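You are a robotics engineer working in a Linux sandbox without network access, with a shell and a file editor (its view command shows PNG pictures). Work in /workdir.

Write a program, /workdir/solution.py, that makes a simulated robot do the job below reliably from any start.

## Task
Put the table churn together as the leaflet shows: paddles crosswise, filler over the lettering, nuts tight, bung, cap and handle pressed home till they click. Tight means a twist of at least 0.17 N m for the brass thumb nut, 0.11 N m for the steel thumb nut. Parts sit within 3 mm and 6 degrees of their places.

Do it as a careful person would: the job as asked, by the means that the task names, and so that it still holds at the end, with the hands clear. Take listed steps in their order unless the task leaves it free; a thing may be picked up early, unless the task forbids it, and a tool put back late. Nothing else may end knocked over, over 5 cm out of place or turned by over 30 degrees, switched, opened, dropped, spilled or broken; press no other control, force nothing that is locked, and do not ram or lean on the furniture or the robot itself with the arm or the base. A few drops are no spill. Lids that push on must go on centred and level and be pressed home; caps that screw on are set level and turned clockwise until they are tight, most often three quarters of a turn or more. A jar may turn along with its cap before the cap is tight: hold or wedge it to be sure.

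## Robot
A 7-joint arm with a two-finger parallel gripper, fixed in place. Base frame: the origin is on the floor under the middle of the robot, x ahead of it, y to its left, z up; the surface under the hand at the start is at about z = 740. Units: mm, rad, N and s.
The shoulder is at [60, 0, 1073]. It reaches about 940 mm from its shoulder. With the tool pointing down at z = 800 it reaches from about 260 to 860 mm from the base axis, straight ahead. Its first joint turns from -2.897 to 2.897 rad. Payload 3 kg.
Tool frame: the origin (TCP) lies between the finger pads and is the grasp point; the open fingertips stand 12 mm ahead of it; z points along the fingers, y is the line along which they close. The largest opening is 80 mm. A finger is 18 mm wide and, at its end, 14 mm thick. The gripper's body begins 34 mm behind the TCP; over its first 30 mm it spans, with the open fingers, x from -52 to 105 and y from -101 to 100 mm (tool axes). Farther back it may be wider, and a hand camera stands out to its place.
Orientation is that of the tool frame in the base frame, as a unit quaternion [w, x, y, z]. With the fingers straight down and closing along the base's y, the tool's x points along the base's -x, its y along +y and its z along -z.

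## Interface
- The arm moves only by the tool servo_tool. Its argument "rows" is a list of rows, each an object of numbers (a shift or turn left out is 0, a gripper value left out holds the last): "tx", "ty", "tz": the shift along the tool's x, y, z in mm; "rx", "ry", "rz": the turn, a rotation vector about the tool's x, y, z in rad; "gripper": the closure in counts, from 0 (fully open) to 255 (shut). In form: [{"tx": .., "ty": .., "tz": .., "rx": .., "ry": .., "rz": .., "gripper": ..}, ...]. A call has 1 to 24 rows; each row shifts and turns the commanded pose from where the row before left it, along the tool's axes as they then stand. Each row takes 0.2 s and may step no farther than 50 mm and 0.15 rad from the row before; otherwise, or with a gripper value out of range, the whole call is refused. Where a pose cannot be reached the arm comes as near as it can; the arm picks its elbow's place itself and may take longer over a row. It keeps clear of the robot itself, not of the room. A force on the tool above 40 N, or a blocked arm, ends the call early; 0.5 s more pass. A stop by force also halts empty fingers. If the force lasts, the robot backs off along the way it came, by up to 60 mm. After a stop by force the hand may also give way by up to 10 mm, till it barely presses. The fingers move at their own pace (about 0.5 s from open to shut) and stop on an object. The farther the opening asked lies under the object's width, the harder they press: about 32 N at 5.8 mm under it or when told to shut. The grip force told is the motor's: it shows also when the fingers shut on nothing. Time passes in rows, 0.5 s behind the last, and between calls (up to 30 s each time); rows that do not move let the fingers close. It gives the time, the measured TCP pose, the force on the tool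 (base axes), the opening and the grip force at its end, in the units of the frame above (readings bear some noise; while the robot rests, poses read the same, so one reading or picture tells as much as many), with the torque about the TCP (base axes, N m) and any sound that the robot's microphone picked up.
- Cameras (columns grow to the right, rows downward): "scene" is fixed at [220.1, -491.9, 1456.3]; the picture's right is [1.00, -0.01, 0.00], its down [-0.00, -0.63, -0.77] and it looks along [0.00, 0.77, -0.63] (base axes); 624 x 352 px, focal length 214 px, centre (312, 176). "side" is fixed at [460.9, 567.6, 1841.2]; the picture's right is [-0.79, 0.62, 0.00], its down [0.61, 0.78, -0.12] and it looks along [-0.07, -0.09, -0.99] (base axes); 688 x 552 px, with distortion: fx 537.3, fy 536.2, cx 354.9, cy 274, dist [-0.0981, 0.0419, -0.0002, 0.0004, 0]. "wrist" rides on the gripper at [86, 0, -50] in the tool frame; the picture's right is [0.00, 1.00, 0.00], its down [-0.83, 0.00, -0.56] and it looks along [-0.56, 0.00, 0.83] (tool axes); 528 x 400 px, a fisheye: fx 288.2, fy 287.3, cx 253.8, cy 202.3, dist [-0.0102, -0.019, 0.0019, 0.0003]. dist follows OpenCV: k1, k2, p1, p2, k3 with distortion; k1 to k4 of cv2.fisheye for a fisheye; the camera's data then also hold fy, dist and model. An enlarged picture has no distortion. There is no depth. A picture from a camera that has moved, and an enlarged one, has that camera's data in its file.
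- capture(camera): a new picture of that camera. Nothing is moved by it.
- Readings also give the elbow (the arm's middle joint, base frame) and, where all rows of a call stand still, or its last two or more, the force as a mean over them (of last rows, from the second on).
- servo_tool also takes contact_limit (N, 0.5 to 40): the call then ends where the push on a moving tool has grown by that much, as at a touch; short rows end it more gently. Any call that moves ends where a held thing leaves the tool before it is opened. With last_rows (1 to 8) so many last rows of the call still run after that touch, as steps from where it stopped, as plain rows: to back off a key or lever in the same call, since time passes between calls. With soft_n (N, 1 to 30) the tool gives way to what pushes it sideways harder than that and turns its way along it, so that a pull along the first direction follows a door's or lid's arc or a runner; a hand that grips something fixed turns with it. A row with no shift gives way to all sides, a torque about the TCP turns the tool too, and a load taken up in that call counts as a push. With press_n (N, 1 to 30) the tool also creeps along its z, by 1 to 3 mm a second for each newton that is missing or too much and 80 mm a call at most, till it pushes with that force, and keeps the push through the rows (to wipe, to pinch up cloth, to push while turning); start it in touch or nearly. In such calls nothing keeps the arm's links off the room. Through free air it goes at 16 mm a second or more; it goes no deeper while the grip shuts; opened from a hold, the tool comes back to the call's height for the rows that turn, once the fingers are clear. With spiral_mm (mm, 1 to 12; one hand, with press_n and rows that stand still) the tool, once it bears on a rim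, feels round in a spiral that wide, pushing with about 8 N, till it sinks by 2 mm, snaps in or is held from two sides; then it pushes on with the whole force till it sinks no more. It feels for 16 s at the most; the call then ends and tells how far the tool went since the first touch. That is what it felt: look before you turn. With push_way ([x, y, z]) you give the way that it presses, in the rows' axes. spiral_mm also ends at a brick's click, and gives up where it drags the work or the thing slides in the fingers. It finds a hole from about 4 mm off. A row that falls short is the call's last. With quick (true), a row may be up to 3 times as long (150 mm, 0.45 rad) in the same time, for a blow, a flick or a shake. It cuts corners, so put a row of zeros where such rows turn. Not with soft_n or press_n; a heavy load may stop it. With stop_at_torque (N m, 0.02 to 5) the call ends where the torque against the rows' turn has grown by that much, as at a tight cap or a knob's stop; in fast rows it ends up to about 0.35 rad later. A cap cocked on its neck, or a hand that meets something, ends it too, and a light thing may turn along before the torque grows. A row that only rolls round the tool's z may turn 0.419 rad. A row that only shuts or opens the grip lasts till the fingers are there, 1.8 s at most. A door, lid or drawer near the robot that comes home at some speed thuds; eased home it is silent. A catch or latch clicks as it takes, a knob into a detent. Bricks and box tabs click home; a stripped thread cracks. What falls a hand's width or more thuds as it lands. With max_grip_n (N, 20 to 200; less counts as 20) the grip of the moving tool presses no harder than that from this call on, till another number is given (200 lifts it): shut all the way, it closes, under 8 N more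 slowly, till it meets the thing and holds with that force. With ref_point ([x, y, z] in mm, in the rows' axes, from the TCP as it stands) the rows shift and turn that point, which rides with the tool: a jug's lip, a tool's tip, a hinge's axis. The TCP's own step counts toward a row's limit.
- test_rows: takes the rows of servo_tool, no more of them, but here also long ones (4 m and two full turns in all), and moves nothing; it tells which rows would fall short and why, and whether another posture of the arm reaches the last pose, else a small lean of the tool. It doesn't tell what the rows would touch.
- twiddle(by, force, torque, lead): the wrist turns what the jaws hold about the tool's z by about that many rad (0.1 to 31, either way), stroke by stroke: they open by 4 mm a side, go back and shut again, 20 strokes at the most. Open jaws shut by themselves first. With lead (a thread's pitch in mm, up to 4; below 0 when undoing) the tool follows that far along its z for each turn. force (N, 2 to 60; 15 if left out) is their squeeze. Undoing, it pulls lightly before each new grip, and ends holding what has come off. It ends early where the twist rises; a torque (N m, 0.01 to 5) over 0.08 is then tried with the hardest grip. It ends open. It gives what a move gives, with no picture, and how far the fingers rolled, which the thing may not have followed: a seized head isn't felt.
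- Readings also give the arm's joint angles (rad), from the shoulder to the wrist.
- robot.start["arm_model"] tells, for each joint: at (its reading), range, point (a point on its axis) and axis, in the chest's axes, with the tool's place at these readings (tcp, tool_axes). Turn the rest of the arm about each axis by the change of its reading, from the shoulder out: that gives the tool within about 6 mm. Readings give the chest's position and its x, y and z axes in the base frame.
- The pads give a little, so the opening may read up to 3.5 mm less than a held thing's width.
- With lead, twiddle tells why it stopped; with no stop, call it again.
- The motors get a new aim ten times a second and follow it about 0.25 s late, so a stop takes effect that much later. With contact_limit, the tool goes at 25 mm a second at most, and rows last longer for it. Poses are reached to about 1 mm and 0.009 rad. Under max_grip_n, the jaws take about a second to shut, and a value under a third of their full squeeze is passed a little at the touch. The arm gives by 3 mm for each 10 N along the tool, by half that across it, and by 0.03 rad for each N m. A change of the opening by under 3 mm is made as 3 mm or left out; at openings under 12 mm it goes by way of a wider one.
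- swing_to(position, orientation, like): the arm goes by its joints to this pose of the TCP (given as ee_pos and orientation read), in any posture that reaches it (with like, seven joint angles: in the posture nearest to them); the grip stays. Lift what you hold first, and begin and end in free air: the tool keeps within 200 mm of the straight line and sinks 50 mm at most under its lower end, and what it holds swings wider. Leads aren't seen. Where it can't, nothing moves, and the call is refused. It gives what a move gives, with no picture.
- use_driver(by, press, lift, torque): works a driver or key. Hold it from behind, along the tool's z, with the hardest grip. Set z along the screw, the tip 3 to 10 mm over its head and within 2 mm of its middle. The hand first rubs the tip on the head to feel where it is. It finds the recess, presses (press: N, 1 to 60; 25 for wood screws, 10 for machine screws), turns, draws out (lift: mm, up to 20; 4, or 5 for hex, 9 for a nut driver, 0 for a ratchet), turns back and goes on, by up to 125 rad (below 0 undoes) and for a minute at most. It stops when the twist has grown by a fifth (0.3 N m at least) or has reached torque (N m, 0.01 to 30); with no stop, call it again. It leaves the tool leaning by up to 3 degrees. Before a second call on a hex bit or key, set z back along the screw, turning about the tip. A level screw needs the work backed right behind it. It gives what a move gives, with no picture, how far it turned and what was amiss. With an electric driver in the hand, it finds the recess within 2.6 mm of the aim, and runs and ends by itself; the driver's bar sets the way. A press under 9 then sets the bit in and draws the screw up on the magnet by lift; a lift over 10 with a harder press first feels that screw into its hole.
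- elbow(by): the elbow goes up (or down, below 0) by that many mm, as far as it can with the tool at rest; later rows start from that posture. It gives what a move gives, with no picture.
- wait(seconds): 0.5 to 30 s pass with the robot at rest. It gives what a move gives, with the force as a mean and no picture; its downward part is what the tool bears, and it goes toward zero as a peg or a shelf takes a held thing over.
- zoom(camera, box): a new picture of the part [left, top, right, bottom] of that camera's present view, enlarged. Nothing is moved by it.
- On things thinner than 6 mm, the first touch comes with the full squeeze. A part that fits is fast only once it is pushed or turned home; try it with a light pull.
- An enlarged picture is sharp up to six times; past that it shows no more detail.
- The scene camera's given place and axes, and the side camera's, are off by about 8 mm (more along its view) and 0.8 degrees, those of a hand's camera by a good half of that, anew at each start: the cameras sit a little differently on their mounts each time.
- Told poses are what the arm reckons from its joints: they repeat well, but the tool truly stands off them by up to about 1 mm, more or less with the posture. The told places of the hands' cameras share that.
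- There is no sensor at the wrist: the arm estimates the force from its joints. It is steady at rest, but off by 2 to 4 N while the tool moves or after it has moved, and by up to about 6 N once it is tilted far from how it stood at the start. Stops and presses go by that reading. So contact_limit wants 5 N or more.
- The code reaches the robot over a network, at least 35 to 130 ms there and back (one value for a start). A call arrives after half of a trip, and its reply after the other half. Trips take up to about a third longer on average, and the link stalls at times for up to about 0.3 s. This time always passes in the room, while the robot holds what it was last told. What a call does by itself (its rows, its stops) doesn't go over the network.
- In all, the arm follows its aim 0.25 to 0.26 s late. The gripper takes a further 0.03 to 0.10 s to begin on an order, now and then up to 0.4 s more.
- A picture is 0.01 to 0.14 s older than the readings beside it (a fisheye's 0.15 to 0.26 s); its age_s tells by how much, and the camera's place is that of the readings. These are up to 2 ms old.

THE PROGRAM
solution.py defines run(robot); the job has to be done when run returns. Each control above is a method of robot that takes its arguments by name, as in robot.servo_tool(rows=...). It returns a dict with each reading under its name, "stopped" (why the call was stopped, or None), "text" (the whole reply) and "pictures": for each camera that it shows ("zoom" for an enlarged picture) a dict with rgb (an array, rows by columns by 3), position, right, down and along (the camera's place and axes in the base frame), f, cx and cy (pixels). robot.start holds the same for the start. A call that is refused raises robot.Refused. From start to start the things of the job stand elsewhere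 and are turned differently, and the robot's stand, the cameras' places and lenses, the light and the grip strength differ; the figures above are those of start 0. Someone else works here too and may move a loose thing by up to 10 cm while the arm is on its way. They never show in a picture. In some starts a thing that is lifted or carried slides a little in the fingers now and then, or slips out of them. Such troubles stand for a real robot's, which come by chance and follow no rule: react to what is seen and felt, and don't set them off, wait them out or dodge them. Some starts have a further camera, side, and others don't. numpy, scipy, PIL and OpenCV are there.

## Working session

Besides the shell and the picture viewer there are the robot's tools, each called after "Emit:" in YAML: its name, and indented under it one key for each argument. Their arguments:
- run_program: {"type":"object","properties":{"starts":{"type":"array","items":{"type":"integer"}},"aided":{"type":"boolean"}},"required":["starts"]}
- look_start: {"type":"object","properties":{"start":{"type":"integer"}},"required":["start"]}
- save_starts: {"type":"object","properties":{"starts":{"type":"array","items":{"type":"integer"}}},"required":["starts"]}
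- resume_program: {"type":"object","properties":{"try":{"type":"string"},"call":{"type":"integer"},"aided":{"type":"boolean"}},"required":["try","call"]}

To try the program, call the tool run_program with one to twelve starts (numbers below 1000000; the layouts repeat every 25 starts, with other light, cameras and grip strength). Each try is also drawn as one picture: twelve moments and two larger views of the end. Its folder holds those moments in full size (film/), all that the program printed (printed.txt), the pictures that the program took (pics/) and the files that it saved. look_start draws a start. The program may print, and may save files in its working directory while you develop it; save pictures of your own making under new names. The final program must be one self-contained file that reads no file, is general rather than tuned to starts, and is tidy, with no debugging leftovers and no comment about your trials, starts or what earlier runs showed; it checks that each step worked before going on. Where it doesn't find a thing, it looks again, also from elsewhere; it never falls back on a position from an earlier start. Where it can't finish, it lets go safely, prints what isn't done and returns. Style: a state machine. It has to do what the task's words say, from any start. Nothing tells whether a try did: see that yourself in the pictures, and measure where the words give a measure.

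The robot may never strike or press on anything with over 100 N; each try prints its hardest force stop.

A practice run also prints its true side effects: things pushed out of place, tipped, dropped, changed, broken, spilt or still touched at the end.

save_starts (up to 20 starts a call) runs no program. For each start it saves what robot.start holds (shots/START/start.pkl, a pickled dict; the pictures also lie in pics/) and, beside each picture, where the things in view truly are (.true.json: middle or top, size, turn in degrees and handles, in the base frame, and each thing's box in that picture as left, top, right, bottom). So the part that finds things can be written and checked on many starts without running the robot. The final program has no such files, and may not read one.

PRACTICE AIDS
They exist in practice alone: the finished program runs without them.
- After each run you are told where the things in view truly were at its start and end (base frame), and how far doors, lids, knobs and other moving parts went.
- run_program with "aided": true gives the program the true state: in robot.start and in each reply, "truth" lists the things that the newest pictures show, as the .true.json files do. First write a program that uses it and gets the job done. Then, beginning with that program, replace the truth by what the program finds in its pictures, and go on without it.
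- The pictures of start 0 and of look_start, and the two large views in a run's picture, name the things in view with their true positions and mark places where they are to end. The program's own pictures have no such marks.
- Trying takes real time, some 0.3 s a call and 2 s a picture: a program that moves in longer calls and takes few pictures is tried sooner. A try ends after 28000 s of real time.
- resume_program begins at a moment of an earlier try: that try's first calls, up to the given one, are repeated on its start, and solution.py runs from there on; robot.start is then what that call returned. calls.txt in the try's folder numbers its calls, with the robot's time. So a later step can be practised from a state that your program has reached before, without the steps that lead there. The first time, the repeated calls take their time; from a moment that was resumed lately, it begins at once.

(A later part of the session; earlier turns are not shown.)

```bash
cd /workdir; ls; ls src dev runs | head -100; wc -l src/*.py; cat src/p0_base.py src/p1_shapes.py
```

```text
chk.py
dev
mont.py
pics
runs
shots
solution.py
src
start0
summ.py
dev:
base0.py
build.py
cheat.py
corr5.npy
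corr5_bak.npy
dbg.py
e1.py
e2.py
e3.py
e4.py
e5.py
falls.py
lay.py
lib.py
m1.py
m10.py
m11.py
m2.py
m3.py
m4.py
m5.py
m6.py
m7.py
m8.py
m9.py
meas_lib.py
mount0.npy
mount_009_start0.npy
mount_009_start8.npy
plan.py
qs.py
real.py
t1.py
t2.py
t3.py
t4.py
t5.py
x1.py
x2.py
x3.py

runs:
003_start0
004_start0
005_start0
006_start0
007_start0
008_start0
009_start0
009_start8
010_start0
011_start0
012_start0
013_start0
014_start0
015_start0

src:
p0_base.py
p1_shapes.py
p2_vision.py
p3_arm.py
p4_parts.py
p5_table.py
p6_job.py
  103 src/p0_base.py
  300 src/p1_shapes.py
  197 src/p2_vision.py
  227 src/p3_arm.py
  110 src/p4_parts.py
  142 src/p5_table.py
  560 src/p6_job.py
 1639 total
"""Puts the table churn together in the leaflet's order, with the wrist camera as the only eye.

Every part has an edge model that is fitted to enlarged pictures: on the table, in the hand and
on the churn.  A state machine takes each part through find, pick, mount, secure and check.
Units are mm, rad, N and s.  A pose is a 4 x 4 matrix; a part's z axis points up when it is mounted.
"""
import copy
import re
from dataclasses import dataclass, field
from enum import Enum, auto
from functools import lru_cache
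from itertools import islice

import cv2
import numpy as np
from scipy.ndimage import gaussian_filter1d
from scipy.optimize import linear_sum_assignment
from scipy.spatial.transform import Rotation

TABLE = 740.0
X, Y, Z = np.eye(3)
QUARTER = np.pi / 2


class Trouble(Exception):
    """A step didn't go as planned."""


# ---------------------------------------------------------------- poses

def rotation(vector):
    return cv2.Rodrigues(np.asarray(vector, float))[0]


def rotation_vector(axes):
    return cv2.Rodrigues(np.ascontiguousarray(axes))[0].ravel()


def squared_up(axes):
    """The nearest true rotation."""
    u, _, vt = np.linalg.svd(np.asarray(axes, float))
    return u @ vt


def pose(place=(0, 0, 0), axes=np.eye(3)):
    result = np.eye(4)
    result[:3, :3], result[:3, 3] = axes, place
    return result


def turn(axis, angle):
    return pose(axes=rotation(axis * angle))


def standing(place, yaw):
    return pose(place, rotation(Z * yaw))


def inverse(frame):
    return pose(-frame[:3, 3] @ frame[:3, :3], frame[:3, :3].T)


def apply(frame, points):
    return np.asarray(points, float) @ frame[:3, :3].T + frame[:3, 3]


def shifted(frame, shift):
    return pose(frame[:3, 3] + shift, frame[:3, :3])


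def spun(frame, angle):
    """The frame turned about the vertical through its origin."""
    return pose(frame[:3, 3], rotation(Z * angle) @ frame[:3, :3])


def yaw_of(frame):
    return np.arctan2(frame[1, 0] - frame[0, 1], frame[0, 0] + frame[1, 1])


def tilt_of(frame):
    return np.arccos(np.clip(frame[2, 2], -1, 1))


def wrapped(angle, period=2 * np.pi):
    return (angle + period / 2) % period - period / 2


def unit(vector):
    return vector / (np.linalg.norm(vector, axis=-1, keepdims=True) + 1e-12)


def heading(angle):
    return np.array([np.cos(angle), np.sin(angle), 0.0])


def around(count, span=2 * np.pi):
    return np.arange(count) * span / count


def spaced(low, high, pitch):
    return np.linspace(low, high, int(np.ceil(abs(high - low) / pitch)) + 1)


# ---------------------------------------------------------------- shapes

@dataclass
class Block:
    """A box along the shape's axes, with the bores that go through it."""
    x: tuple
    y: tuple
    z: tuple
    bores: tuple = ()

    def crossing(self, start, way, grow):
        low, high = np.array([self.x, self.y, self.z], float).T
        a, b = (low - grow - start) / way, (high + grow - start) / way
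        return np.minimum(a, b).max(1), np.maximum(a, b).min(1)

    def points(self):
        sides = [spaced(*side, 5) for side in (self.x, self.y, self.z)]
        return np.stack(np.meshgrid(*sides), -1).reshape(-1, 3)


@dataclass
class Round:
    """An upright cylinder, with the bores that go through it."""
    radius: float
    z: tuple
    x: float = 0.0
    y: float = 0.0
    bores: tuple = ()

    def crossing(self, start, way, grow):
        offset, flat = start[:, :2] - (self.x, self.y), way[:, :2]
        speed = (flat ** 2).sum(1)
        middle = -(offset * flat).sum(1) / speed
        half = np.sqrt(np.maximum(middle ** 2 - ((offset ** 2).sum(1) - (self.radius + grow) ** 2) / speed, 0))
        a, b = (self.z[0] - grow - start[:, 2]) / way[:, 2], (self.z[1] + grow - start[:, 2]) / way[:, 2]
        return np.maximum(middle - half, np.minimum(a, b)), np.minimum(middle + half, np.maximum(a, b))

    def points(self):
        inner = max([b.radius for b in self.bores if isinstance(b, Round) and b.x == b.y == 0], default=0)
        return np.array([(self.x + r * np.cos(a), self.y + r * np.sin(a), z)
                         for r in spaced(inner, self.radius, 8) for a in around(int(1.6 * r) + 6)
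                         for z in spaced(*self.z, 8)])


class Shape:
    """A thing's creases and curved skins, which show as edges, and the solids that fill it."""

    def __init__(self, pitch, *solids):
        self.pitch, self.solids, self.skins = pitch, solids, []
        self.creases, self.tangents = np.zeros((0, 3)), np.zeros((0, 3))
        self.cloud = np.vstack([solid.points() for solid in solids])
        self.low, self.high = self.cloud.min(0), self.cloud.max(0)
        self.middle = (self.low + self.high) / 2
        body = solids[0].points()
        radius = (body[:, 0].max() + max(body[:, 0].max() / 2, np.hypot(*body[:, :2].T).min())) / 2
        self.patch = np.array([radius * heading(a) + (body[:, 2].max() - 1) * Z for a in around(24)])

    def _add(self, points, tangents):
        self.creases = np.vstack([self.creases, points])
        self.tangents = np.vstack([self.tangents, np.broadcast_to(tangents, points.shape)])

    def ring(self, radius, z, x=0.0, y=0.0, plane=(X, Y)):
        angles = around(max(16, int(2 * np.pi * radius / self.pitch)))[:, None]
        cos, sin = np.cos(angles), np.sin(angles)
        self._add((x, y, z) + radius * (cos * plane[0] + sin * plane[1]), cos * plane[1] - sin * plane[0])

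    def line(self, *corners):
        for a, b in zip(np.array(corners[:-1], float), np.array(corners[1:], float)):
            count = max(2, round(np.linalg.norm(b - a) / self.pitch))
            self._add(a + (np.arange(count)[:, None] + 1) / (count + 1) * (b - a), unit(b - a))

    def square(self, half, z):
        self.line(*[(a * half, b * half, z) for a, b in ((1, 1), (-1, 1), (-1, -1), (1, -1), (1, 1))])

    def skin(self, *profile, x=0.0, y=0.0):
        """A smooth surface of revolution through the (radius, z) points, which run upward."""
        rows = []
        for a, b in zip(np.array(profile[:-1], float), np.array(profile[1:], float)):
            count, way = max(1, round(np.linalg.norm(b - a) / self.pitch)), unit(b - a)
            rows += [(*(a + (i + 1) / count * (b - a)), way[1], -way[0]) for i in range(count)]
        radius, z, outward, upward = np.array(rows).T[:, :, None, None]
        ways = np.array([heading(a) for a in around(int(np.clip(2 * np.pi * radius.max() / self.pitch, 48, 96)))])
        self.skins.append(((x, y, 0) + radius * ways + z * Z, outward * ways + upward * Z))

    def edges(self, eye):
        """Points and tangents of the creases and of the skins' outlines as seen from the eye."""
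        points, tangents = [self.creases], [self.tangents]
        for places, normals in self.skins:
            facing = (unit(eye - places) * normals).sum(2)
            flank, crest = np.zeros((2, *facing.shape), bool)
            for step in (1, -1):
                beside = np.roll(facing, step, 1)
                flank |= (facing * beside < 0) & (abs(facing) <= abs(beside))
            crest[:-1] = facing[:-1] * facing[1:] < 0
            points += [places[flank], places[crest]]
            tangents += [unit(np.cross(normals[flank], eye - places[flank])), unit(np.cross(normals[crest], Z))]
        return np.vstack(points), np.vstack(tangents)

    def hides(self, points, eye, grow):
        """Which of the points this shape, grown by so much, hides from the eye."""
        way = unit(eye - points) + 1e-9
        far = np.linalg.norm(eye - points, axis=1)
        hidden = np.zeros(len(points), bool)
        for solid in self.solids:
            enter, leave = solid.crossing(points, way, grow)
            enter, leave = np.maximum(enter, 0), np.minimum(leave, far)
            length = leave - enter
            for bore in solid.bores:
                a, b = bore.crossing(points, way, -grow)
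                length -= np.maximum(np.minimum(b, leave) - np.maximum(a, enter), 0)
            hidden |= length > 0.01
        return hidden


THROUGH = (-50, 200)
SQUARE_BORE = Block((-5.4, 5.4), (-5.4, 5.4), THROUGH)
STUD_X, STUD_TOP, RIM, BEARING_TOP = 78.0, 128.0, 98.2, 25.8
SPINDLE_LENGTH, FLANGE = 152.0, (18.5, 21.5)
BAR_TOP, LUG_TOP, DISC_TOP, FILLER_Y, POST_Y, POST_BOSS, POST_TOP = 21.7, 11.6, 7.6, -37.2, 46.0, 22.0, 53.0
WHEEL_HUB, CRANK_X, CRANK_BOSS, CRANK_TOP = 19.7, 27.6, 24.0, 40.0


def crock_shape():
    lugs = [Block(x, (-8.8, 8.8), (72, 98.4)) for x in ((-87.6, -62), (62, 87.6))]
    studs = [Round(2.95, (98, STUD_TOP - 0.7), x) for x in (-STUD_X, STUD_X)]
    shape = Shape(4, Round(62.5, (0, RIM), bores=(Round(56, THROUGH),)), Round(12.75, (0, BEARING_TOP)), *lugs, *studs)
    shape.ring(56, RIM)
    shape.skin((63, 88), (63, 96.4), (62.5, 97.7), (61.2, RIM), (58, RIM))
    shape.skin((63, 4), (63, 66))
    shape.pitch = 2
    shape.ring(12.75, BEARING_TOP)
    for side in (-1, 1):
        shape.line((side * 63, -8.6, 98.3), (side * 87.4, -8.6, 98.3), (side * 87.4, 8.6, 98.3), (side * 63, 8.6, 98.3))
        shape.skin((2.95, 101), (2.95, STUD_TOP - 2), x=side * STUD_X)
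        for y in (-8.6, 8.6):
            shape.line((side * 87.4, y, 75), (side * 87.4, y, 97))
    return shape


def spindle_shape():
    shape = Shape(3, Round(4, (0, FLANGE[0])), Round(9.5, FLANGE), Block((-5, 5), (-5, 5), (21, 134.5)),
                  Block((-3, 3), (-3, 3), (134, 139.5)), Round(3, (139, 150)), Round(1.6, (149, SPINDLE_LENGTH)))
    corners = ((1, 1), (-1, 1), (-1, -1), (1, -1))
    for a, b in corners:
        shape.line((5 * a, 5 * b, 22), (5 * a, 5 * b, 134.5))
    shape.pitch = 1.2
    for a, b in corners:
        shape.line((5 * a, 5 * b, 134.5), (3 * a, 3 * b, 139.5))
    shape.square(5, 134.5)
    shape.ring(9.5, FLANGE[1])
    shape.ring(1.6, SPINDLE_LENGTH)
    shape.skin((3, 140), (3, 150))
    return shape


def paddle_shape():
    blades = [Block(x, (-3.95, 3.95), (0, 24)) for x in ((-50, -10), (10, 50))]
    shape = Shape(2, Round(12, (0, 24), bores=(SQUARE_BORE,)), *blades)
    shape.ring(12, 24)
    shape.ring(12, 0)
    for side in (-1, 1):
        for z in (0, 24):
            shape.line((side * 12, -3.95, z), (side * 50, -3.95, z), (side * 50, 3.95, z), (side * 12, 3.95, z))
        for y in (-3.95, 3.95):
            shape.line((side * 50, y, 0), (side * 50, y, 24))
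    shape.pitch = 1
    shape.square(5.4, 24)
    shape.square(5.4, 0)
    return shape


def collar_shape():
    shape = Shape(1.2, Round(12.9, (0, 14), bores=(Round(7.5, THROUGH),)))
    shape.skin((12.9, 1), (12.9, 13))
    for z, inward in ((0, 1), (14, -1)):
        shape.ring(12.8, z + 0.3 * inward)
        shape.ring(7.5, z + inward)
    return shape


def lid_shape():
    middle = Round(7.7, THROUGH)
    shape = Shape(4, Round(61.8, (0, DISC_TOP), bores=(middle, Round(11.3, THROUGH, y=FILLER_Y))),
                  Block((-66, 66), (-13, 13), (7, BAR_TOP), (middle,)),
                  Block((-90, -62), (-13, 13), (0, LUG_TOP)), Block((62, 90), (-13, 13), (0, LUG_TOP)),
                  Round(9, (7, POST_BOSS), y=POST_Y), Round(4, (21, 41), y=POST_Y), Round(2.9, (40, POST_TOP), y=POST_Y))
    shape.ring(61.8, DISC_TOP)
    shape.line(*[(66 * a, 13 * b, BAR_TOP) for a, b in ((1, 1), (-1, 1), (-1, -1), (1, -1), (1, 1))])
    for side in (-1, 1):
        shape.line((-59, 13 * side, DISC_TOP), (59, 13 * side, DISC_TOP))
        shape.line(*[(side * x, y, LUG_TOP) for x, y in ((66, -13), (90, -13), (90, 13), (66, 13))])
    shape.pitch = 1.6
    for side in (-1, 1):
        shape.ring(3.7, LUG_TOP, x=side * STUD_X)
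    shape.ring(7.7, BAR_TOP)
    shape.ring(11.3, DISC_TOP, y=FILLER_Y)
    shape.ring(9, POST_BOSS, y=POST_Y)
    shape.ring(9, DISC_TOP, y=POST_Y)
    shape.skin((4, 24), (4, 40), y=POST_Y)
    shape.skin((2.9, 43), (2.9, 52), y=POST_Y)
    return shape


def nut_shape(radius, height):
    bore = (Round(3.25, THROUGH),)
    shape = Shape(1.0, Round(radius, (2, height), bores=bore), Round(6, (0, 2.5), bores=bore))
    shape.ring(radius, height)
    shape.ring(radius, 2)
    shape.skin((radius, 2.5), (radius, height - 0.5))
    shape.pitch = 0.6
    shape.ring(3.25, height)
    shape.ring(3.25, 0)
    shape.ring(6, 0)
    return shape


def bung_shape():
    shape = Shape(1.3, Round(14.4, (7.6, 23.8)), Round(10, (0, 8)))
    shape.ring(14.4, 23.4)
    shape.ring(14.4, 7.6)
    shape.ring(9.5, 0)
    shape.skin((14.5, 8), (14.5, 23))
    return shape


def pinion_shape():
    shape = Shape(1.0, Round(10.5, (0, 20), bores=(SQUARE_BORE,)), Round(11.5, (0, 7.9), bores=(SQUARE_BORE,)))
    shape.ring(10.5, 20)
    shape.square(5.4, 20)
    shape.square(5.4, 0)
    shape.skin((10.5, 9), (10.5, 19.5))
    for angle in around(12) + np.pi / 12:
        tooth = [(11.5, -1.5, 8), (14.4, -0.95, 8), (14.4, 0.95, 8), (11.5, 1.5, 8)]
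        shape.line(*apply(turn(Z, angle), tooth))
    return shape


def cap_shape():
    shape = Shape(1.0, Round(9, (0, 14)), Round(4, (13, 16)))
    shape.ring(9, 0.2)
    shape.ring(9, 14)
    shape.skin((9, 0.5), (9, 13.5))
    return shape


def wheel_shape():
    spokes = Block((-26, 26), (-3.5, 3.5), (0, 5)), Block((-3.5, 3.5), (-26, 26), (0, 5))
    shape = Shape(1.8, Round(33, (0, 6.5), bores=(Round(25, THROUGH),)), Round(10, (0, WHEEL_HUB)), *spokes,
                  Block((9, 24), (-3.5, 3.5), (0, 13)), Round(6, (0, CRANK_BOSS), CRANK_X),
                  Round(3, (23, CRANK_TOP - 0.8), CRANK_X))
    shape.ring(25, 6.5)
    for angle in around(4)[1:]:
        for y in (-3.5, 3.5):
            shape.line(*apply(turn(Z, angle), [(10, y, 5), (24.5, y, 5)]))
    shape.pitch = 1.0
    shape.ring(9.7, WHEEL_HUB)
    shape.ring(4.3, WHEEL_HUB)
    shape.ring(5.8, CRANK_BOSS, CRANK_X)
    shape.skin((6, 8), (6, CRANK_BOSS - 1), x=CRANK_X)
    shape.skin((3, CRANK_BOSS + 1), (3, CRANK_TOP - 1.5), x=CRANK_X)
    return shape


def handle_shape():
    shape = Shape(1.2, Round(8, (0, 22)), Round(9.2, (22, 39.5)), Round(10.45, (26.5, 36)), Round(6, (39, 41.5)))
    shape.skin((8, 1), (8, 18), (10.5, 26.5), (10.5, 36), (10.2, 37.6), (9.2, 39.3), (7.4, 40.8), (4.5, 41.7))
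    shape.ring(7.8, 0.3)
    shape.ring(8, 18)
    return shape


def holder_shape():
    shape = Shape(3, Block((-30, 30), (-30, 30), (0, 19), (Round(4.5, THROUGH),)))
    shape.square(30, 19)
    shape.square(30, 0)
    return shape


def stud_shape():
    shape = Shape(0.8, Round(2.95, (-16, -0.7)))
    shape.skin((2.95, -14), (2.95, -1.5))
    return shape


@lru_cache(maxsize=None)
def hand_shape(opening):
    """The gripper and its camera in the tool frame, with the edges of the finger pads."""
    blocks = [Block((-22, 22), (-104, 104), (-48, -34)), Block((-33, 33), (-104, 104), (-100, -48))]
    for side in (-1, 1):
        for half, (near, far), z in ((9, (0, 14.5), (-5, 12)), (10, (7, 19), (-15, -5)), (10.5, (12, 27), (-34, -15))):
            blocks.append(Block((-half, half), tuple(sorted(side * (opening / 2 + y) for y in (near, far))), z))
    shape = Shape(1.0, *blocks)
    for side in (-1, 1):
        face, back = side * opening / 2, side * (opening / 2 + 9.5)
        shape.line((9, back, -4), (9, back, 8))
        shape.line((9, face + side, 9.8), (9, back, 9.8))
        shape.line((-9, face + side * 1.5, -4.8), (-9, back - side * 2, -4.8))
    return shape
```

```bash
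cd /workdir; cat src/p2_vision.py
```

```text
# ---------------------------------------------------------------- pictures and fitting

FREE, FIXED = 1e3, 1e-4
SURE = 0.42     # the agreement from which a fit is believed
ON_TABLE = (FREE, FREE, 0.3, FIXED, FIXED, 1.0)


class View:
    """An enlarged wrist picture with the tool's pose; the mount is shared and refined in place."""

    def __init__(self, picture, tool, opening, mount):
        self.image = picture['rgb'].astype(np.float32)
        self.focal, self.centre = picture['f'], np.array([picture['cx'], picture['cy']]) - 0.5
        self.tool, self.mount, self.hand = tool, mount, hand_shape(round(opening, 1))
        self._maps = {}

    @property
    def camera(self):
        return self.tool @ self.mount

    def project(self, points):
        seen = apply(inverse(self.camera), points)
        return seen[..., :2] / np.maximum(seen[..., 2:], 1.0) * self.focal + self.centre

    def on_level(self, pixels, z):
        flat = (np.asarray(pixels, float) - self.centre) / self.focal
        ways = np.concatenate([flat, np.ones_like(flat[..., :1])], -1) @ self.camera[:3, :3].T
        return self.camera[:3, 3] + ways * (z - self.camera[2, 3]) / ways[..., 2:]

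    def scale(self, point):
        """Pixels to the millimetre at that point."""
        return self.focal / max(apply(inverse(self.camera), point)[2], 1.0)

    def shows(self, points, others=(), margin=4):
        pixels, eye = self.project(points), self.camera[:3, 3]
        shown = ((pixels > margin) & (pixels < np.array(self.image.shape[1::-1]) - margin)).all(1)
        for shape, frame in [(self.hand, self.tool), *others]:
            shown &= ~shape.hides(apply(inverse(frame), points), apply(inverse(frame), eye), 0.3)
        return shown

    def colours(self, pixels):
        pixels = np.atleast_3d(pixels.T).T.astype(np.float32)
        return cv2.remap(self.image, pixels[..., 0], pixels[..., 1], cv2.INTER_LINEAR, borderMode=cv2.BORDER_REPLICATE)

    def edges(self, shape, frame, others=()):
        """The shape's visible edge points in the base frame, their pixels and their normals there."""
        eye = apply(inverse(frame), self.camera[:3, 3])
        local, tangents = shape.edges(eye)
        points = apply(frame, local)
        shown = shape is self.hand or self.shows(points, others) & ~shape.hides(local, eye, -0.15)
        points, tangents = points[shown].reshape(-1, 3), tangents[shown].reshape(-1, 3) @ frame[:3, :3].T
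        pixels = self.project(points)
        along = unit(self.project(points + 0.1 * tangents) - pixels)
        return points, pixels, along[:, ::-1] * (-1, 1)

    def nearest_edges(self, pixels, normals, radius):
        """How far along each normal the picture's likeliest edge lies, and its strength from 0 to 1."""
        steps = np.arange(-np.ceil(radius) - 2, np.ceil(radius) + 2.1, 0.5)
        across, along = pixels[:, None] + normals[:, None] * steps[:, None], normals[:, None, ::-1] * (1, -1)
        profile = sum(self.colours(across + offset * along) for offset in (-2, -1, 0, 1, 2)) / 5
        slope = 2 * np.linalg.norm(gaussian_filter1d(profile, 1.6, axis=1, order=1), axis=2)
        before, here, after = slope[:, :-2], slope[:, 1:-1], slope[:, 2:]
        strength = ((here >= before) & (here > after) & (here > 1.5)) * here / (here + 5)
        best = (strength * np.exp(-1.4 * (steps[1:-1] / radius) ** 2)).argmax(1)
        before, here, after, strength = (a[np.arange(len(best)), best] for a in (before, here, after, strength))
        return steps[1:-1][best] + np.clip(0.25 * (before - after) / (before - 2 * here + after - 1e-6), -0.5, 0.5), strength

    def edge_maps(self, slack):
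        """For twelve directions of the normal: the strongest such edge within slack pixels."""
        if slack not in self._maps:
            smooth = cv2.GaussianBlur(self.image, (0, 0), 0.9)
            gx, gy = (cv2.Sobel(smooth, cv2.CV_32F, a, 1 - a, scale=1 / 8) for a in (1, 0))
            cos, sin = (gx * gx - gy * gy).sum(2), 2 * (gx * gy).sum(2)
            power = np.hypot(cos, sin) + 1e-6
            strength = power / (power + 25)
            disc = cv2.getStructuringElement(cv2.MORPH_ELLIPSE, (2 * slack + 1,) * 2)
            maps = [strength * np.maximum((cos * np.cos(a) + sin * np.sin(a)) / power, 0) ** 3 for a in around(12)]
            self._maps[slack] = np.array([cv2.blur(cv2.dilate(m.astype(np.float32), disc), (slack + 1 | 1,) * 2) for m in maps])
        return self._maps[slack]

    def equations(self, shape, frame, others, radius, pivot):
        """Rows that tie a small shift and turn of the shape, in the pivot's axes, to the edges found."""
        points, pixels, normals = self.edges(shape, frame, others)
        if len(points) < 8:
            return np.zeros((0, 6)), np.zeros(0), np.zeros(0), 1.0
        offsets, strength = self.nearest_edges(pixels, normals, radius)
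        seen = apply(inverse(self.camera), points)
        pull = np.c_[normals, -(normals * seen[:, :2]).sum(1) / seen[:, 2]] * self.focal / seen[:, 2:]
        pull = pull @ self.camera[:3, :3].T @ pivot[:3, :3]
        rows = np.c_[pull, np.cross(apply(inverse(pivot), points), pull)]
        return rows, offsets, strength, np.hypot(0.45, 0.08 * self.scale(points.mean(0)))


def solve(blocks, error, spread, radius):
    """The robust least-squares step for blocks of edge equations and a prior of that spread."""
    prior = 1 / np.asarray(spread, float) ** 2
    step = np.zeros(len(prior))
    for _ in range(5):
        matrix, vector = np.diag(prior), -prior * error
        for rows, offsets, strength, noise in blocks:
            weight = strength / (1 + ((offsets - rows @ step) / max(noise, radius / 4)) ** 2) / noise ** 2
            weight = weight * min(1, 60 / max(len(rows), 1))
            matrix, vector = matrix + (rows.T * weight) @ rows, vector + (rows.T * weight) @ offsets
        step = np.linalg.solve(matrix, vector)
    return step


def nudge(pivot, step):
    return pivot @ pose(step[:3], rotation(step[3:])) @ inverse(pivot)


def departure(frame, prior, pivot):
    change = inverse(pivot) @ frame @ inverse(prior) @ pivot
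    return np.r_[change[:3, 3], rotation_vector(change[:3, :3])]


def agreement(blocks):
    """The share of a model's edges that the pictures bear out."""
    hits = [strength * np.exp(-0.5 * (offsets / (1.6 * noise)) ** 2) for _, offsets, strength, noise in blocks]
    return sum(h.sum() for h in hits) / max(sum(map(len, hits)), 25)


def fit(views, shape, frame, spread, others=(), pivot=None, prior=None, radii=(6, 4, 3, 2)):
    """Refines a pose; spread tells how far it may shift and turn from the prior in the pivot's axes."""
    prior = frame if prior is None else prior
    pivot = pose(prior[:3, 3]) if pivot is None else pivot
    for radius in radii:
        blocks = [view.equations(shape, frame, others, radius, pivot) for view in views]
        frame = nudge(pivot, solve(blocks, departure(frame, prior, pivot), spread, radius)) @ frame
    return frame, agreement([view.equations(shape, frame, others, 3, pivot) for view in views])


def search(view, shape, starts, reach, ways, others, count, cells=12):
    """The likeliest poses among the starts, each shifted by up to reach along the two ways."""
    scale = view.scale(apply(starts[0], shape.middle))
    pitch = max(min(reach / cells, 3.0), 1.5 / scale)
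    maps = view.edge_maps(int(np.clip(round(0.6 * pitch * scale), 1, 8)))
    line = pitch * np.arange(-round(reach / pitch), round(reach / pitch) + 1)
    shifts = np.stack(np.meshgrid(line, line), -1).reshape(-1, 2) @ np.array(ways)
    found = []
    for start in starts:
        points, _, normals = view.edges(shape, start, others)
        if len(points) < 8:
            continue
        every = len(points) // 160 + 1
        bins = np.round(np.arctan2(normals[::every, 1], normals[::every, 0]) * 12 / np.pi).astype(int) % 12
        pixels = np.round(view.project(points[::every] + shifts[:, None])).astype(int)
        pixels = np.clip(pixels, 0, np.array(maps.shape[:0:-1]) - 1)
        scores = maps[bins, pixels[..., 1], pixels[..., 0]].mean(1)
        for _ in range(2):
            best = scores.argmax()
            found.append((scores[best], shifted(start, shifts[best])))
            scores[np.linalg.norm(shifts - shifts[best], axis=1) < 2.5 * pitch] = -1
    return [frame for _, frame in sorted(found, key=lambda item: -item[0])[:count]]


def locate(views, shape, starts, reach, spread=ON_TABLE, others=(), ways=(X, Y), count=3, **options):
    """Searches the first view, fits in all of them and gives the best pose with its agreement."""
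    guesses = search(views[0], shape, starts, reach, ways, others, count)
    fits = [fit(views, shape, guess, spread, others, **options) for guess in guesses]
    return max(fits, key=lambda item: item[1], default=(starts[0], 0.0))


def pad_view(views):
    """From pictures of one framing: the dark finger pads alone, with all that is lighter wiped out."""
    view = copy.copy(views[0])
    lightest = np.max([v.image for v in views], 0).mean(2, keepdims=True)
    view.image, view._maps = np.minimum(lightest, 0.75 * np.median(lightest)).repeat(3, 2), {}
    return view


def calibrate_on_pads(view):
    """Shifts the camera's mount till the finger pads show where they are."""
    starts = [shifted(view.tool, depth * view.camera[:3, 2]) for depth in spaced(-14, 14, 2)]
    hand, agreed = locate([view], view.hand, starts, 12, (FREE,) * 3 + (FIXED,) * 3, (), view.camera[:3, :2].T, 6, radii=(3, 2, 2))
    if agreed > SURE:
        view.mount[:3, 3] -= apply(inverse(view.tool), hand[:3, 3])
    return agreed > SURE


def calibrate(views, pads, shape, frame):
    """Refines the camera's mount from views of one standing thing and of the finger pads."""
    mount, first, start = pads.mount, pads.mount.copy(), frame
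    spread = (4, 4, 4, 0.015, 0.015, 0.015, FREE, FREE, 1.0, 0.002, 0.002, 1.0)
    for radius in (12, 9, 6, 4, 3, 2, 2):
        blocks, pivot = [], pose(start[:3, 3])
        for view in views:
            rows, *rest = view.equations(shape, frame, (), radius, pivot)
            blocks.append((np.c_[-view.equations(shape, frame, (), radius, view.camera)[0], rows], *rest))
        rows, *rest = pads.equations(pads.hand, pads.tool, (), min(radius, 4), pads.camera)
        blocks += [(np.c_[-rows, 0 * rows], *rest)] * 3
        step = solve(blocks, np.r_[departure(mount, first, first), departure(frame, start, pivot)], spread, radius)
        mount[:] = mount @ pose(step[:3], rotation(step[3:6]))
        frame = nudge(pivot, step[6:]) @ frame
    return frame, agreement(blocks[:len(views)])
```

```bash
cd /workdir; cat src/p3_arm.py src/p4_parts.py
```

```text
# ---------------------------------------------------------------- the arm

SHOULDER = np.array([60.0, 0.0, 1073.0])
UPPER_ARM, FOREARM, FULL_STRETCH, EASY_STRETCH = 326.6, 392.8, 712.0, 700.0
TWIST_RANGE = (-2.0, 3.57)
DOWN = turn(Y, np.pi)
OPEN = 80.0
UPPER_HAND = (Block((20, 94), (-18, 18), (-90, -45)), Block((94, 107), (-18, 18), (-90, -60)),
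              Block((-52, -20), (-50, 50), (-100, -45)), Block((-62, 62), (-104, 104), (-150, -100)))


def bearing(point):
    return np.arctan2(point[1] - SHOULDER[1], point[0] - SHOULDER[0])


def distance_out(point):
    return np.hypot(point[0] - SHOULDER[0], point[1] - SHOULDER[1])


def place_at(angle, distance, z=TABLE):
    return SHOULDER * (1, 1, 0) + distance * heading(angle) + z * Z


def pointing_down(place, yaw, lean=0.0):
    """A tool pose; at yaw = bearing the camera is on the robot's side, and a lean lowers it."""
    return standing(place, yaw) @ turn(Y, -lean) @ DOWN


def arm_points(tool):
    """Flange, wrist and elbow with the elbow up, and the bend between forearm and tool."""
    along = tool[:3, 2]
    flange = tool[:3, 3] - 207 * along
    out = heading(bearing(flange))
    wrist = flange - 88 * unit(np.cross(along, np.cross(Z, out)))
    span = np.linalg.norm(wrist - SHOULDER)
    slope = np.arcsin((wrist[2] - SHOULDER[2]) / span)
    slope -= np.arccos(min(1, (span ** 2 + FOREARM ** 2 - UPPER_ARM ** 2) / (2 * span * FOREARM)))
    elbow = wrist - FOREARM * (np.cos(slope) * out + np.sin(slope) * Z)
    return flange, wrist, elbow, slope - 0.21 - np.arctan2(along[2], along @ out)


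def stretch(tool):
    return np.linalg.norm(arm_points(tool)[1] - SHOULDER)


def to_polar(tool):
    """Bearing, distance, height, twist about the vertical and the two tilts of a tool pose."""
    place = tool[:3, 3]
    axes = (turn(Z, -bearing(place)) @ tool @ DOWN)[:3, :3]
    tilt = unit(np.cross(Z, axes[:, 2])) * tilt_of(axes)
    twist = wrapped(yaw_of(rotation(-tilt) @ axes) - np.mean(TWIST_RANGE)) + np.mean(TWIST_RANGE)
    return np.array([bearing(place), distance_out(place), place[2], twist, *tilt[:2]])


def from_polar(polar):
    angle, distance, z, twist, *tilt = polar
    return standing(place_at(angle, distance, z), angle) @ pose(axes=rotation([*tilt, 0])) @ turn(Z, twist) @ DOWN


def in_reach(tool, limit=FULL_STRETCH):
    return (270 < stretch(tool) <= limit and arm_points(tool)[3] > -0.42
            and TWIST_RANGE[0] < to_polar(tool)[3] < TWIST_RANGE[1])


def drawn_in(tool, limit):
    """The pose moved toward the shoulder's axis as far as the arm is too short for it."""
    for _ in range(3):
        tool = shifted(tool, -max(stretch(tool) - limit, 0) * heading(bearing(tool[:3, 3])))
    return tool


def arc(start, goal, limit):
    """The way round the shoulder from start to goal."""
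    a, b = to_polar(start), to_polar(goal)
    b[0] = a[0] + wrapped(b[0] - a[0])
    return lambda share: drawn_in(from_polar(a + share * (b - a)), limit)


def straight(start, goal):
    swing = rotation_vector(start[:3, :3].T @ goal[:3, :3])
    return lambda share: pose(start[:3, 3] + share * (goal[:3, 3] - start[:3, 3]), start[:3, :3] @ rotation(share * swing))


def gap(a, b):
    """Distance and angle between two poses."""
    return np.linalg.norm(a[:3, 3] - b[:3, 3]), np.linalg.norm(rotation_vector(a[:3, :3].T @ b[:3, :3]))


def rows_through(poses):
    steps = [inverse(a) @ b for a, b in zip(poses, poses[1:])]
    return [dict(zip(('tx', 'ty', 'tz', 'rx', 'ry', 'rz'), map(float, (*s[:3, 3], *rotation_vector(s[:3, :3])))))
            for s in steps]


@lru_cache(maxsize=None)
def hand_boxes(opening):
    return np.array([(b.x, b.y, b.z) for b in (*hand_shape(opening).solids, *UPPER_HAND)], float)


def height_over_table(tool, opening):
    return tool[2, 3] + (hand_boxes(round(opening)) * tool[2, :3, None]).min(2).sum(1).min() - TABLE


def clearance(tool, opening, cloud, load=None):
    """The least distance of hand, wrist and load from the obstacle points and the table."""
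    boxes, least = hand_boxes(round(opening)), height_over_table(tool, opening) + 1
    if load is not None:
        boxes = np.concatenate([boxes, [np.c_[load.min(0), load.max(0)]]])
        least = min(least, apply(tool, load)[:, 2].min() - TABLE)
    cloud = cloud[np.linalg.norm(cloud - tool[:3, 3], axis=1) < 420]
    local = apply(inverse(tool), cloud)
    local = local[((local > boxes[..., 0].min(0) - 30) & (local < boxes[..., 1].max(0) + 30)).all(1), None]
    outside = np.maximum(np.maximum(boxes[..., 0] - local, local - boxes[..., 1]), 0)
    least = min(least, np.sqrt((outside ** 2).sum(2).min(initial=30 ** 2)))
    joints = [tool[:3, 3] - 150 * tool[:3, 2], *arm_points(tool)[:3]]
    for a, b, radius in zip(joints, joints[1:], (55, 65, 75)):
        share = np.clip((cloud - a) @ (b - a) / ((b - a) @ (b - a)), 0, 1)[:, None]
        least = min(least, np.linalg.norm(cloud - a - share * (b - a), axis=1).min(initial=1e3) - radius)
    return least


class Arm:
    """Moves the robot and takes its pictures."""

    def __init__(self, robot):
        self.robot = robot
        self.lens = robot.start['pictures']['wrist']
        self._note(robot.start)
        self.told_mount = inverse(self.tool) @ self._camera(self.lens)
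        if 'arm_model' in robot.start:
            axes = squared_up(np.array(robot.start['arm_model']['tool_axes']) @ robot.start['chest axes']).T
            self.told_mount = inverse(pose(self.tool[:3, 3], axes)) @ self._camera(self.lens)
        self.mount = self.told_mount.copy()

    @staticmethod
    def _camera(picture):
        return pose(picture['position'], squared_up([picture['right'], picture['down'], picture['along']]).T)

    def _note(self, reply):
        w, x, y, z = reply['orientation']
        self.reply, self.tool = reply, pose(reply['ee_pos'], Rotation.from_quat([x, y, z, w]).as_matrix())
        self.opening = reply['grip_width']

    def call(self, control, **arguments):
        try:
            self._note(getattr(self.robot, control)(**arguments))
        except self.robot.Refused as refusal:
            raise Trouble(f'{control} was refused: {refusal}') from refusal
        return self.reply

    def grip(self, opening, **options):
        self.call('servo_tool', rows=[{'gripper': round(255 * (1 - min(opening, OPEN) / OPEN))}, {}], **options)

    def follow(self, path, speed=42.0, rest=1):
        """Runs along a path in free air, easing in and out; speed is in mm a row."""
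        shares = np.linspace(0, 1, 17)
        poses = [path(share) for share in shares]
        costs = np.cumsum([0] + [max(np.divide(gap(a, b), (speed, 0.13))) + 1e-6 for a, b in zip(poses, poses[1:])])
        calls = int(np.ceil(costs[-1] / 17))
        paces = np.r_[0, 0.25, 0.6, np.ones(max(0, int(np.ceil(costs[-1] / calls - 1.7)))), 0.6, 0.25]
        for index in range(calls):
            marks = np.interp((index + paces.cumsum() / paces.sum()) / calls * costs[-1], costs, shares)
            stopped = self.call('servo_tool', rows=rows_through([path(mark) for mark in marks]) + [{}] * rest)['stopped']
            if stopped:
                raise Trouble(f'a move was stopped: {stopped}')

    def move(self, goal, speed=20.0, rest=3):
        self.follow(straight(self.tool, goal), speed, rest)

    def lift_elbow(self):
        if abs(self.reply['joint angles'][2]) > 0.6:
            self.call('elbow', by=60.0)

    def swing(self, goal):
        """Goes by the joints, high over the table, into the plain posture with the elbow up."""
        angle, _, _, twist, *_ = to_polar(goal)
        x, y, z, w = Rotation.from_matrix(goal[:3, :3]).as_quat().tolist()
        self.call('swing_to', position=goal[:3, 3].tolist(), orientation=[w, x, y, z],
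                  like=[float(angle), 0.3, 0.0, 1.9, 0.0, 1.0, float(-twist)])

    def travel(self, goal, cloud, load=None):
        """Goes up, across and down, no higher than the obstacles ask."""
        limit = max(EASY_STRETCH, min(stretch(self.tool), 718), stretch(goal))
        for height in max(self.tool[2, 3], goal[2, 3]) + np.arange(0, 320, 20):
            a, b = (shifted(end, (height - end[2, 3]) * Z) for end in (self.tool, goal))
            across = arc(a, b, limit)
            count = int(max(np.divide(gap(a, b), (14, 0.12)))) + 2
            if all(clearance(across(share), self.opening, cloud, load) > 12 for share in np.linspace(0, 1, count)):
                break
        for end in (across(0), across(1)):
            if max(np.divide(gap(self.tool, end), (2, 0.02))) > 1 and gap(end, goal)[0] > 8:
                self.follow(arc(self.tool, end, limit))
                self.lift_elbow()
        self.follow(arc(self.tool, goal, limit + 1), rest=3)
        self.lift_elbow()
        if max(np.divide(gap(self.tool, goal), (5, 0.04))) > 1:
            raise Trouble('the arm fell short of its goal')

    def feel(self, goal, limit=7.0, step=1.0):
        """Creeps toward the goal and tells whether it touched something on the way."""
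        count = max(1, int(np.ceil(max(np.divide(gap(self.tool, goal), (step, 0.02))))))
        path = straight(self.tool, goal)
        rows = rows_through([path(share) for share in np.linspace(0, 1, count + 1)])
        for first in range(0, count, 24):
            if self.call('servo_tool', rows=rows[first:first + 24], contact_limit=limit)['stopped']:
                return True
        return False

    def viewpoint(self, target, distance, yaw, slant):
        """The tool pose that looks at the target from that far, slanted so much from the vertical."""
        tool = pointing_down(target, yaw, slant - tilt_of(self.mount))
        return shifted(tool, target - apply(tool @ self.mount, distance * Z))

    def look(self, points=None):
        """An enlarged picture that takes in the points, or the widest one."""
        frame, size, middle = np.array(self.lens['rgb'].shape[1::-1]), 380.0, np.array([self.lens['cx'], self.lens['cy']])
        if points is not None:
            seen = apply(inverse(self.tool @ self.mount), points)
            off_axis = np.arctan2(np.linalg.norm(seen[:, :2], axis=1), seen[:, 2])
            pixels = np.clip(middle + self.lens['f'] * off_axis[:, None] * unit(seen[:, :2]), 0, frame)
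            size, middle = np.clip(np.ptp(pixels, axis=0).max(), 88, size), (pixels.min(0) + pixels.max(0)) / 2
        corner = np.clip(middle - size / 2, 0, frame - size)
        picture = self.robot.zoom(camera='wrist', box=[float(v) for v in (*corner, *(corner + size))])['pictures']['zoom']
        self.tool = pose(self.tool[:3, 3], (self._camera(picture) @ inverse(self.told_mount))[:3, :3])
        return View(picture, self.tool, self.opening, self.mount)


# ---------------------------------------------------------------- the parts and the leaflet's steps

@dataclass
class Pinch:
    """Where a leaning hand may take a part; with no axis to close along, the part is round there."""
    point: tuple
    width: float
    axis: np.ndarray = None
    play: float = 0.0       # how far off that axis the fingers may close on an upright part


@dataclass(eq=False)
class Kind:
    """A sort of part and how it is gripped, in its own axes."""
    name: str
    shape: Shape
    tint: tuple             # of its main body, against the table's colour
    area: float             # that it covers on the table
    symmetry: int = 0       # how often it matches itself in a turn; 0 if it is round
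    width: float = 0.0      # between the fingers, for a grip from straight above
    grip: tuple = (0, 0)    # (x, z) of the tool's point in that grip
    grip_turns: int = 24    # how many ways round the fingers may take it so
    pinches: tuple = ()
    falls: tuple = ()       # (pitch, roll) of the other attitudes in which it comes to rest
    likeness: tuple = ()    # turns after which it looks nearly the same

    def turns(self, count):
        """So many turns to the full circle, as far as they differ for this kind."""
        return around(max(1, count // self.symmetry), 2 * np.pi / self.symmetry) if self.symmetry else np.zeros(1)


def round_kind(name, shape, tint, area, width, grip, waist, falls, symmetry=0, likeness=()):
    return Kind(name, shape, tint, area, symmetry, width, (0, grip), 24, (Pinch((0, 0, waist), width),), falls, likeness)


PALE_WOOD, DARK_WOOD, BRASS, STEEL = (0.16, 0.3, -0.1), (0.46, 0.32, -0.9), (0.25, 0.65, -0.5), (0.03, 0.03, -0.4)
ON_SIDE, ON_HEAD = (QUARTER, 0), (np.pi, 0)
CROCK = Kind('crock', crock_shape(), (0.5, 0.42, -0.9), 14000, 2)
HOLDER = Kind('spindle holder', holder_shape(), (0.3, 0.28, -0.45), 3700, 4)
SPINDLE = Kind('spindle', spindle_shape(), STEEL, 1500, 4, 10, (0, 128), 4,
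               (Pinch((0, 0, 120), 10, X), Pinch((0, 0, 120), 10, Y)), ((1.61, 0),))
PADDLE = Kind('paddle', paddle_shape(), PALE_WOOD, 1300, 2, 24, (0, 22), 2,
              (Pinch((0, 0, 16), 24, Y, 0.5), *[Pinch((x, 0, 12), *way) for x in (-36, 36) for way in ((8, Y), (24, Z))]),
              ((QUARTER, QUARTER), (QUARTER, QUARTER + 0.16), (QUARTER, QUARTER - 0.16), ON_SIDE))
LID = Kind('lid', lid_shape(), PALE_WOOD, 13500, 1, 26, (30, 21.5), 2,
           (Pinch((20, 0, 20), 26, Y), Pinch((-20, 0, 20), 26, Y), Pinch((0, POST_Y, 34), 8)))
WHEEL = Kind('wheel', wheel_shape(), (0.8, 0.15, -1.0), 3600, 1, 20, (0, 21), 2,
             (Pinch((0, 0, 19), 20, Y, 0.5),), (), (-QUARTER, QUARTER, np.pi))
COLLAR = round_kind('collar', collar_shape(), DARK_WOOD, 550, 25.8, 15, 7, (ON_SIDE,))
BRASS_NUT = round_kind('brass nut', nut_shape(11.2, 14), BRASS, 420, 22, 16, 8, (ON_SIDE, ON_HEAD))
STEEL_NUT = round_kind('steel nut', nut_shape(10.5, 12), STEEL, 370, 20.5, 15, 7, (ON_SIDE, ON_HEAD))
BUNG = round_kind('bung', bung_shape(), PALE_WOOD, 680, 29, 24, 16, (ON_SIDE, ON_HEAD))
PINION = round_kind('pinion', pinion_shape(), BRASS, 600, 21, 22, 15, (ON_SIDE, (1.85, 0), ON_HEAD), 4, (-np.pi / 6, np.pi / 6))
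CAP = round_kind('cap', cap_shape(), (0.2, 0.1, -1.3), 280, 18, 16, 8, (ON_SIDE, ON_HEAD))
HANDLE = round_kind('handle', handle_shape(), DARK_WOOD, 800, 21, 35, 30, ((1.46, 0),))
STUD = stud_shape()


@dataclass(eq=False)
class Thing:
    kind: Kind
    frame: np.ndarray
    mounted: bool = False

    @property
    def place(self):
        return self.frame[:3, 3]

    @property
    def cloud(self):
        return apply(self.frame, self.kind.shape.cloud)


class Finish(Enum):
    REST = auto()       # set down on its seat
    SLIDE = auto()      # let go on the spindle, to slide down to its seat
    PRESS = auto()      # pressed home till it clicks
    SCREW = auto()      # turned till it is tight


@dataclass
class Step:
    """A part goes to its seat on a base; it meets peg or hole at the height entry, both in the base's axes."""
    name: str
    kind: Kind
    base: Kind
    seat: tuple
    entry: float
    finish: Finish = Finish.REST
    torque: float = 0.0


FOOT = BEARING_TOP - FLANGE[0]
STEPS = (
    Step('spindle', SPINDLE, CROCK, (0, 0, FOOT), BEARING_TOP),
    Step('first paddle', PADDLE, SPINDLE, (0, 0, FLANGE[1]), SPINDLE_LENGTH, Finish.SLIDE),
    Step('collar', COLLAR, SPINDLE, (0, 0, FLANGE[1] + 24), SPINDLE_LENGTH, Finish.SLIDE),
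    Step('second paddle', PADDLE, SPINDLE, (0, 0, FLANGE[1] + 38), SPINDLE_LENGTH, Finish.SLIDE),
    Step('lid', LID, CROCK, (0, 0, RIM), FOOT + SPINDLE_LENGTH),
    Step('first brass nut', BRASS_NUT, LID, (STUD_X, 0, LUG_TOP), STUD_TOP - RIM, Finish.SCREW, 0.17),
    Step('second brass nut', BRASS_NUT, LID, (-STUD_X, 0, LUG_TOP), STUD_TOP - RIM, Finish.SCREW, 0.17),
    Step('bung', BUNG, LID, (0, FILLER_Y, 0), DISC_TOP, Finish.PRESS),
    Step('pinion', PINION, SPINDLE, (0, 0, RIM + BAR_TOP - FOOT), SPINDLE_LENGTH),
    Step('cap', CAP, SPINDLE, (0, 0, 139.5), SPINDLE_LENGTH, Finish.PRESS),
    Step('wheel', WHEEL, LID, (0, POST_Y, POST_BOSS), POST_TOP),
    Step('steel nut', STEEL_NUT, LID, (0, POST_Y, POST_BOSS + WHEEL_HUB), POST_TOP, Finish.SCREW, 0.11),
    Step('handle', HANDLE, WHEEL, (CRANK_X, 0, CRANK_BOSS), CRANK_TOP, Finish.PRESS),
)
```

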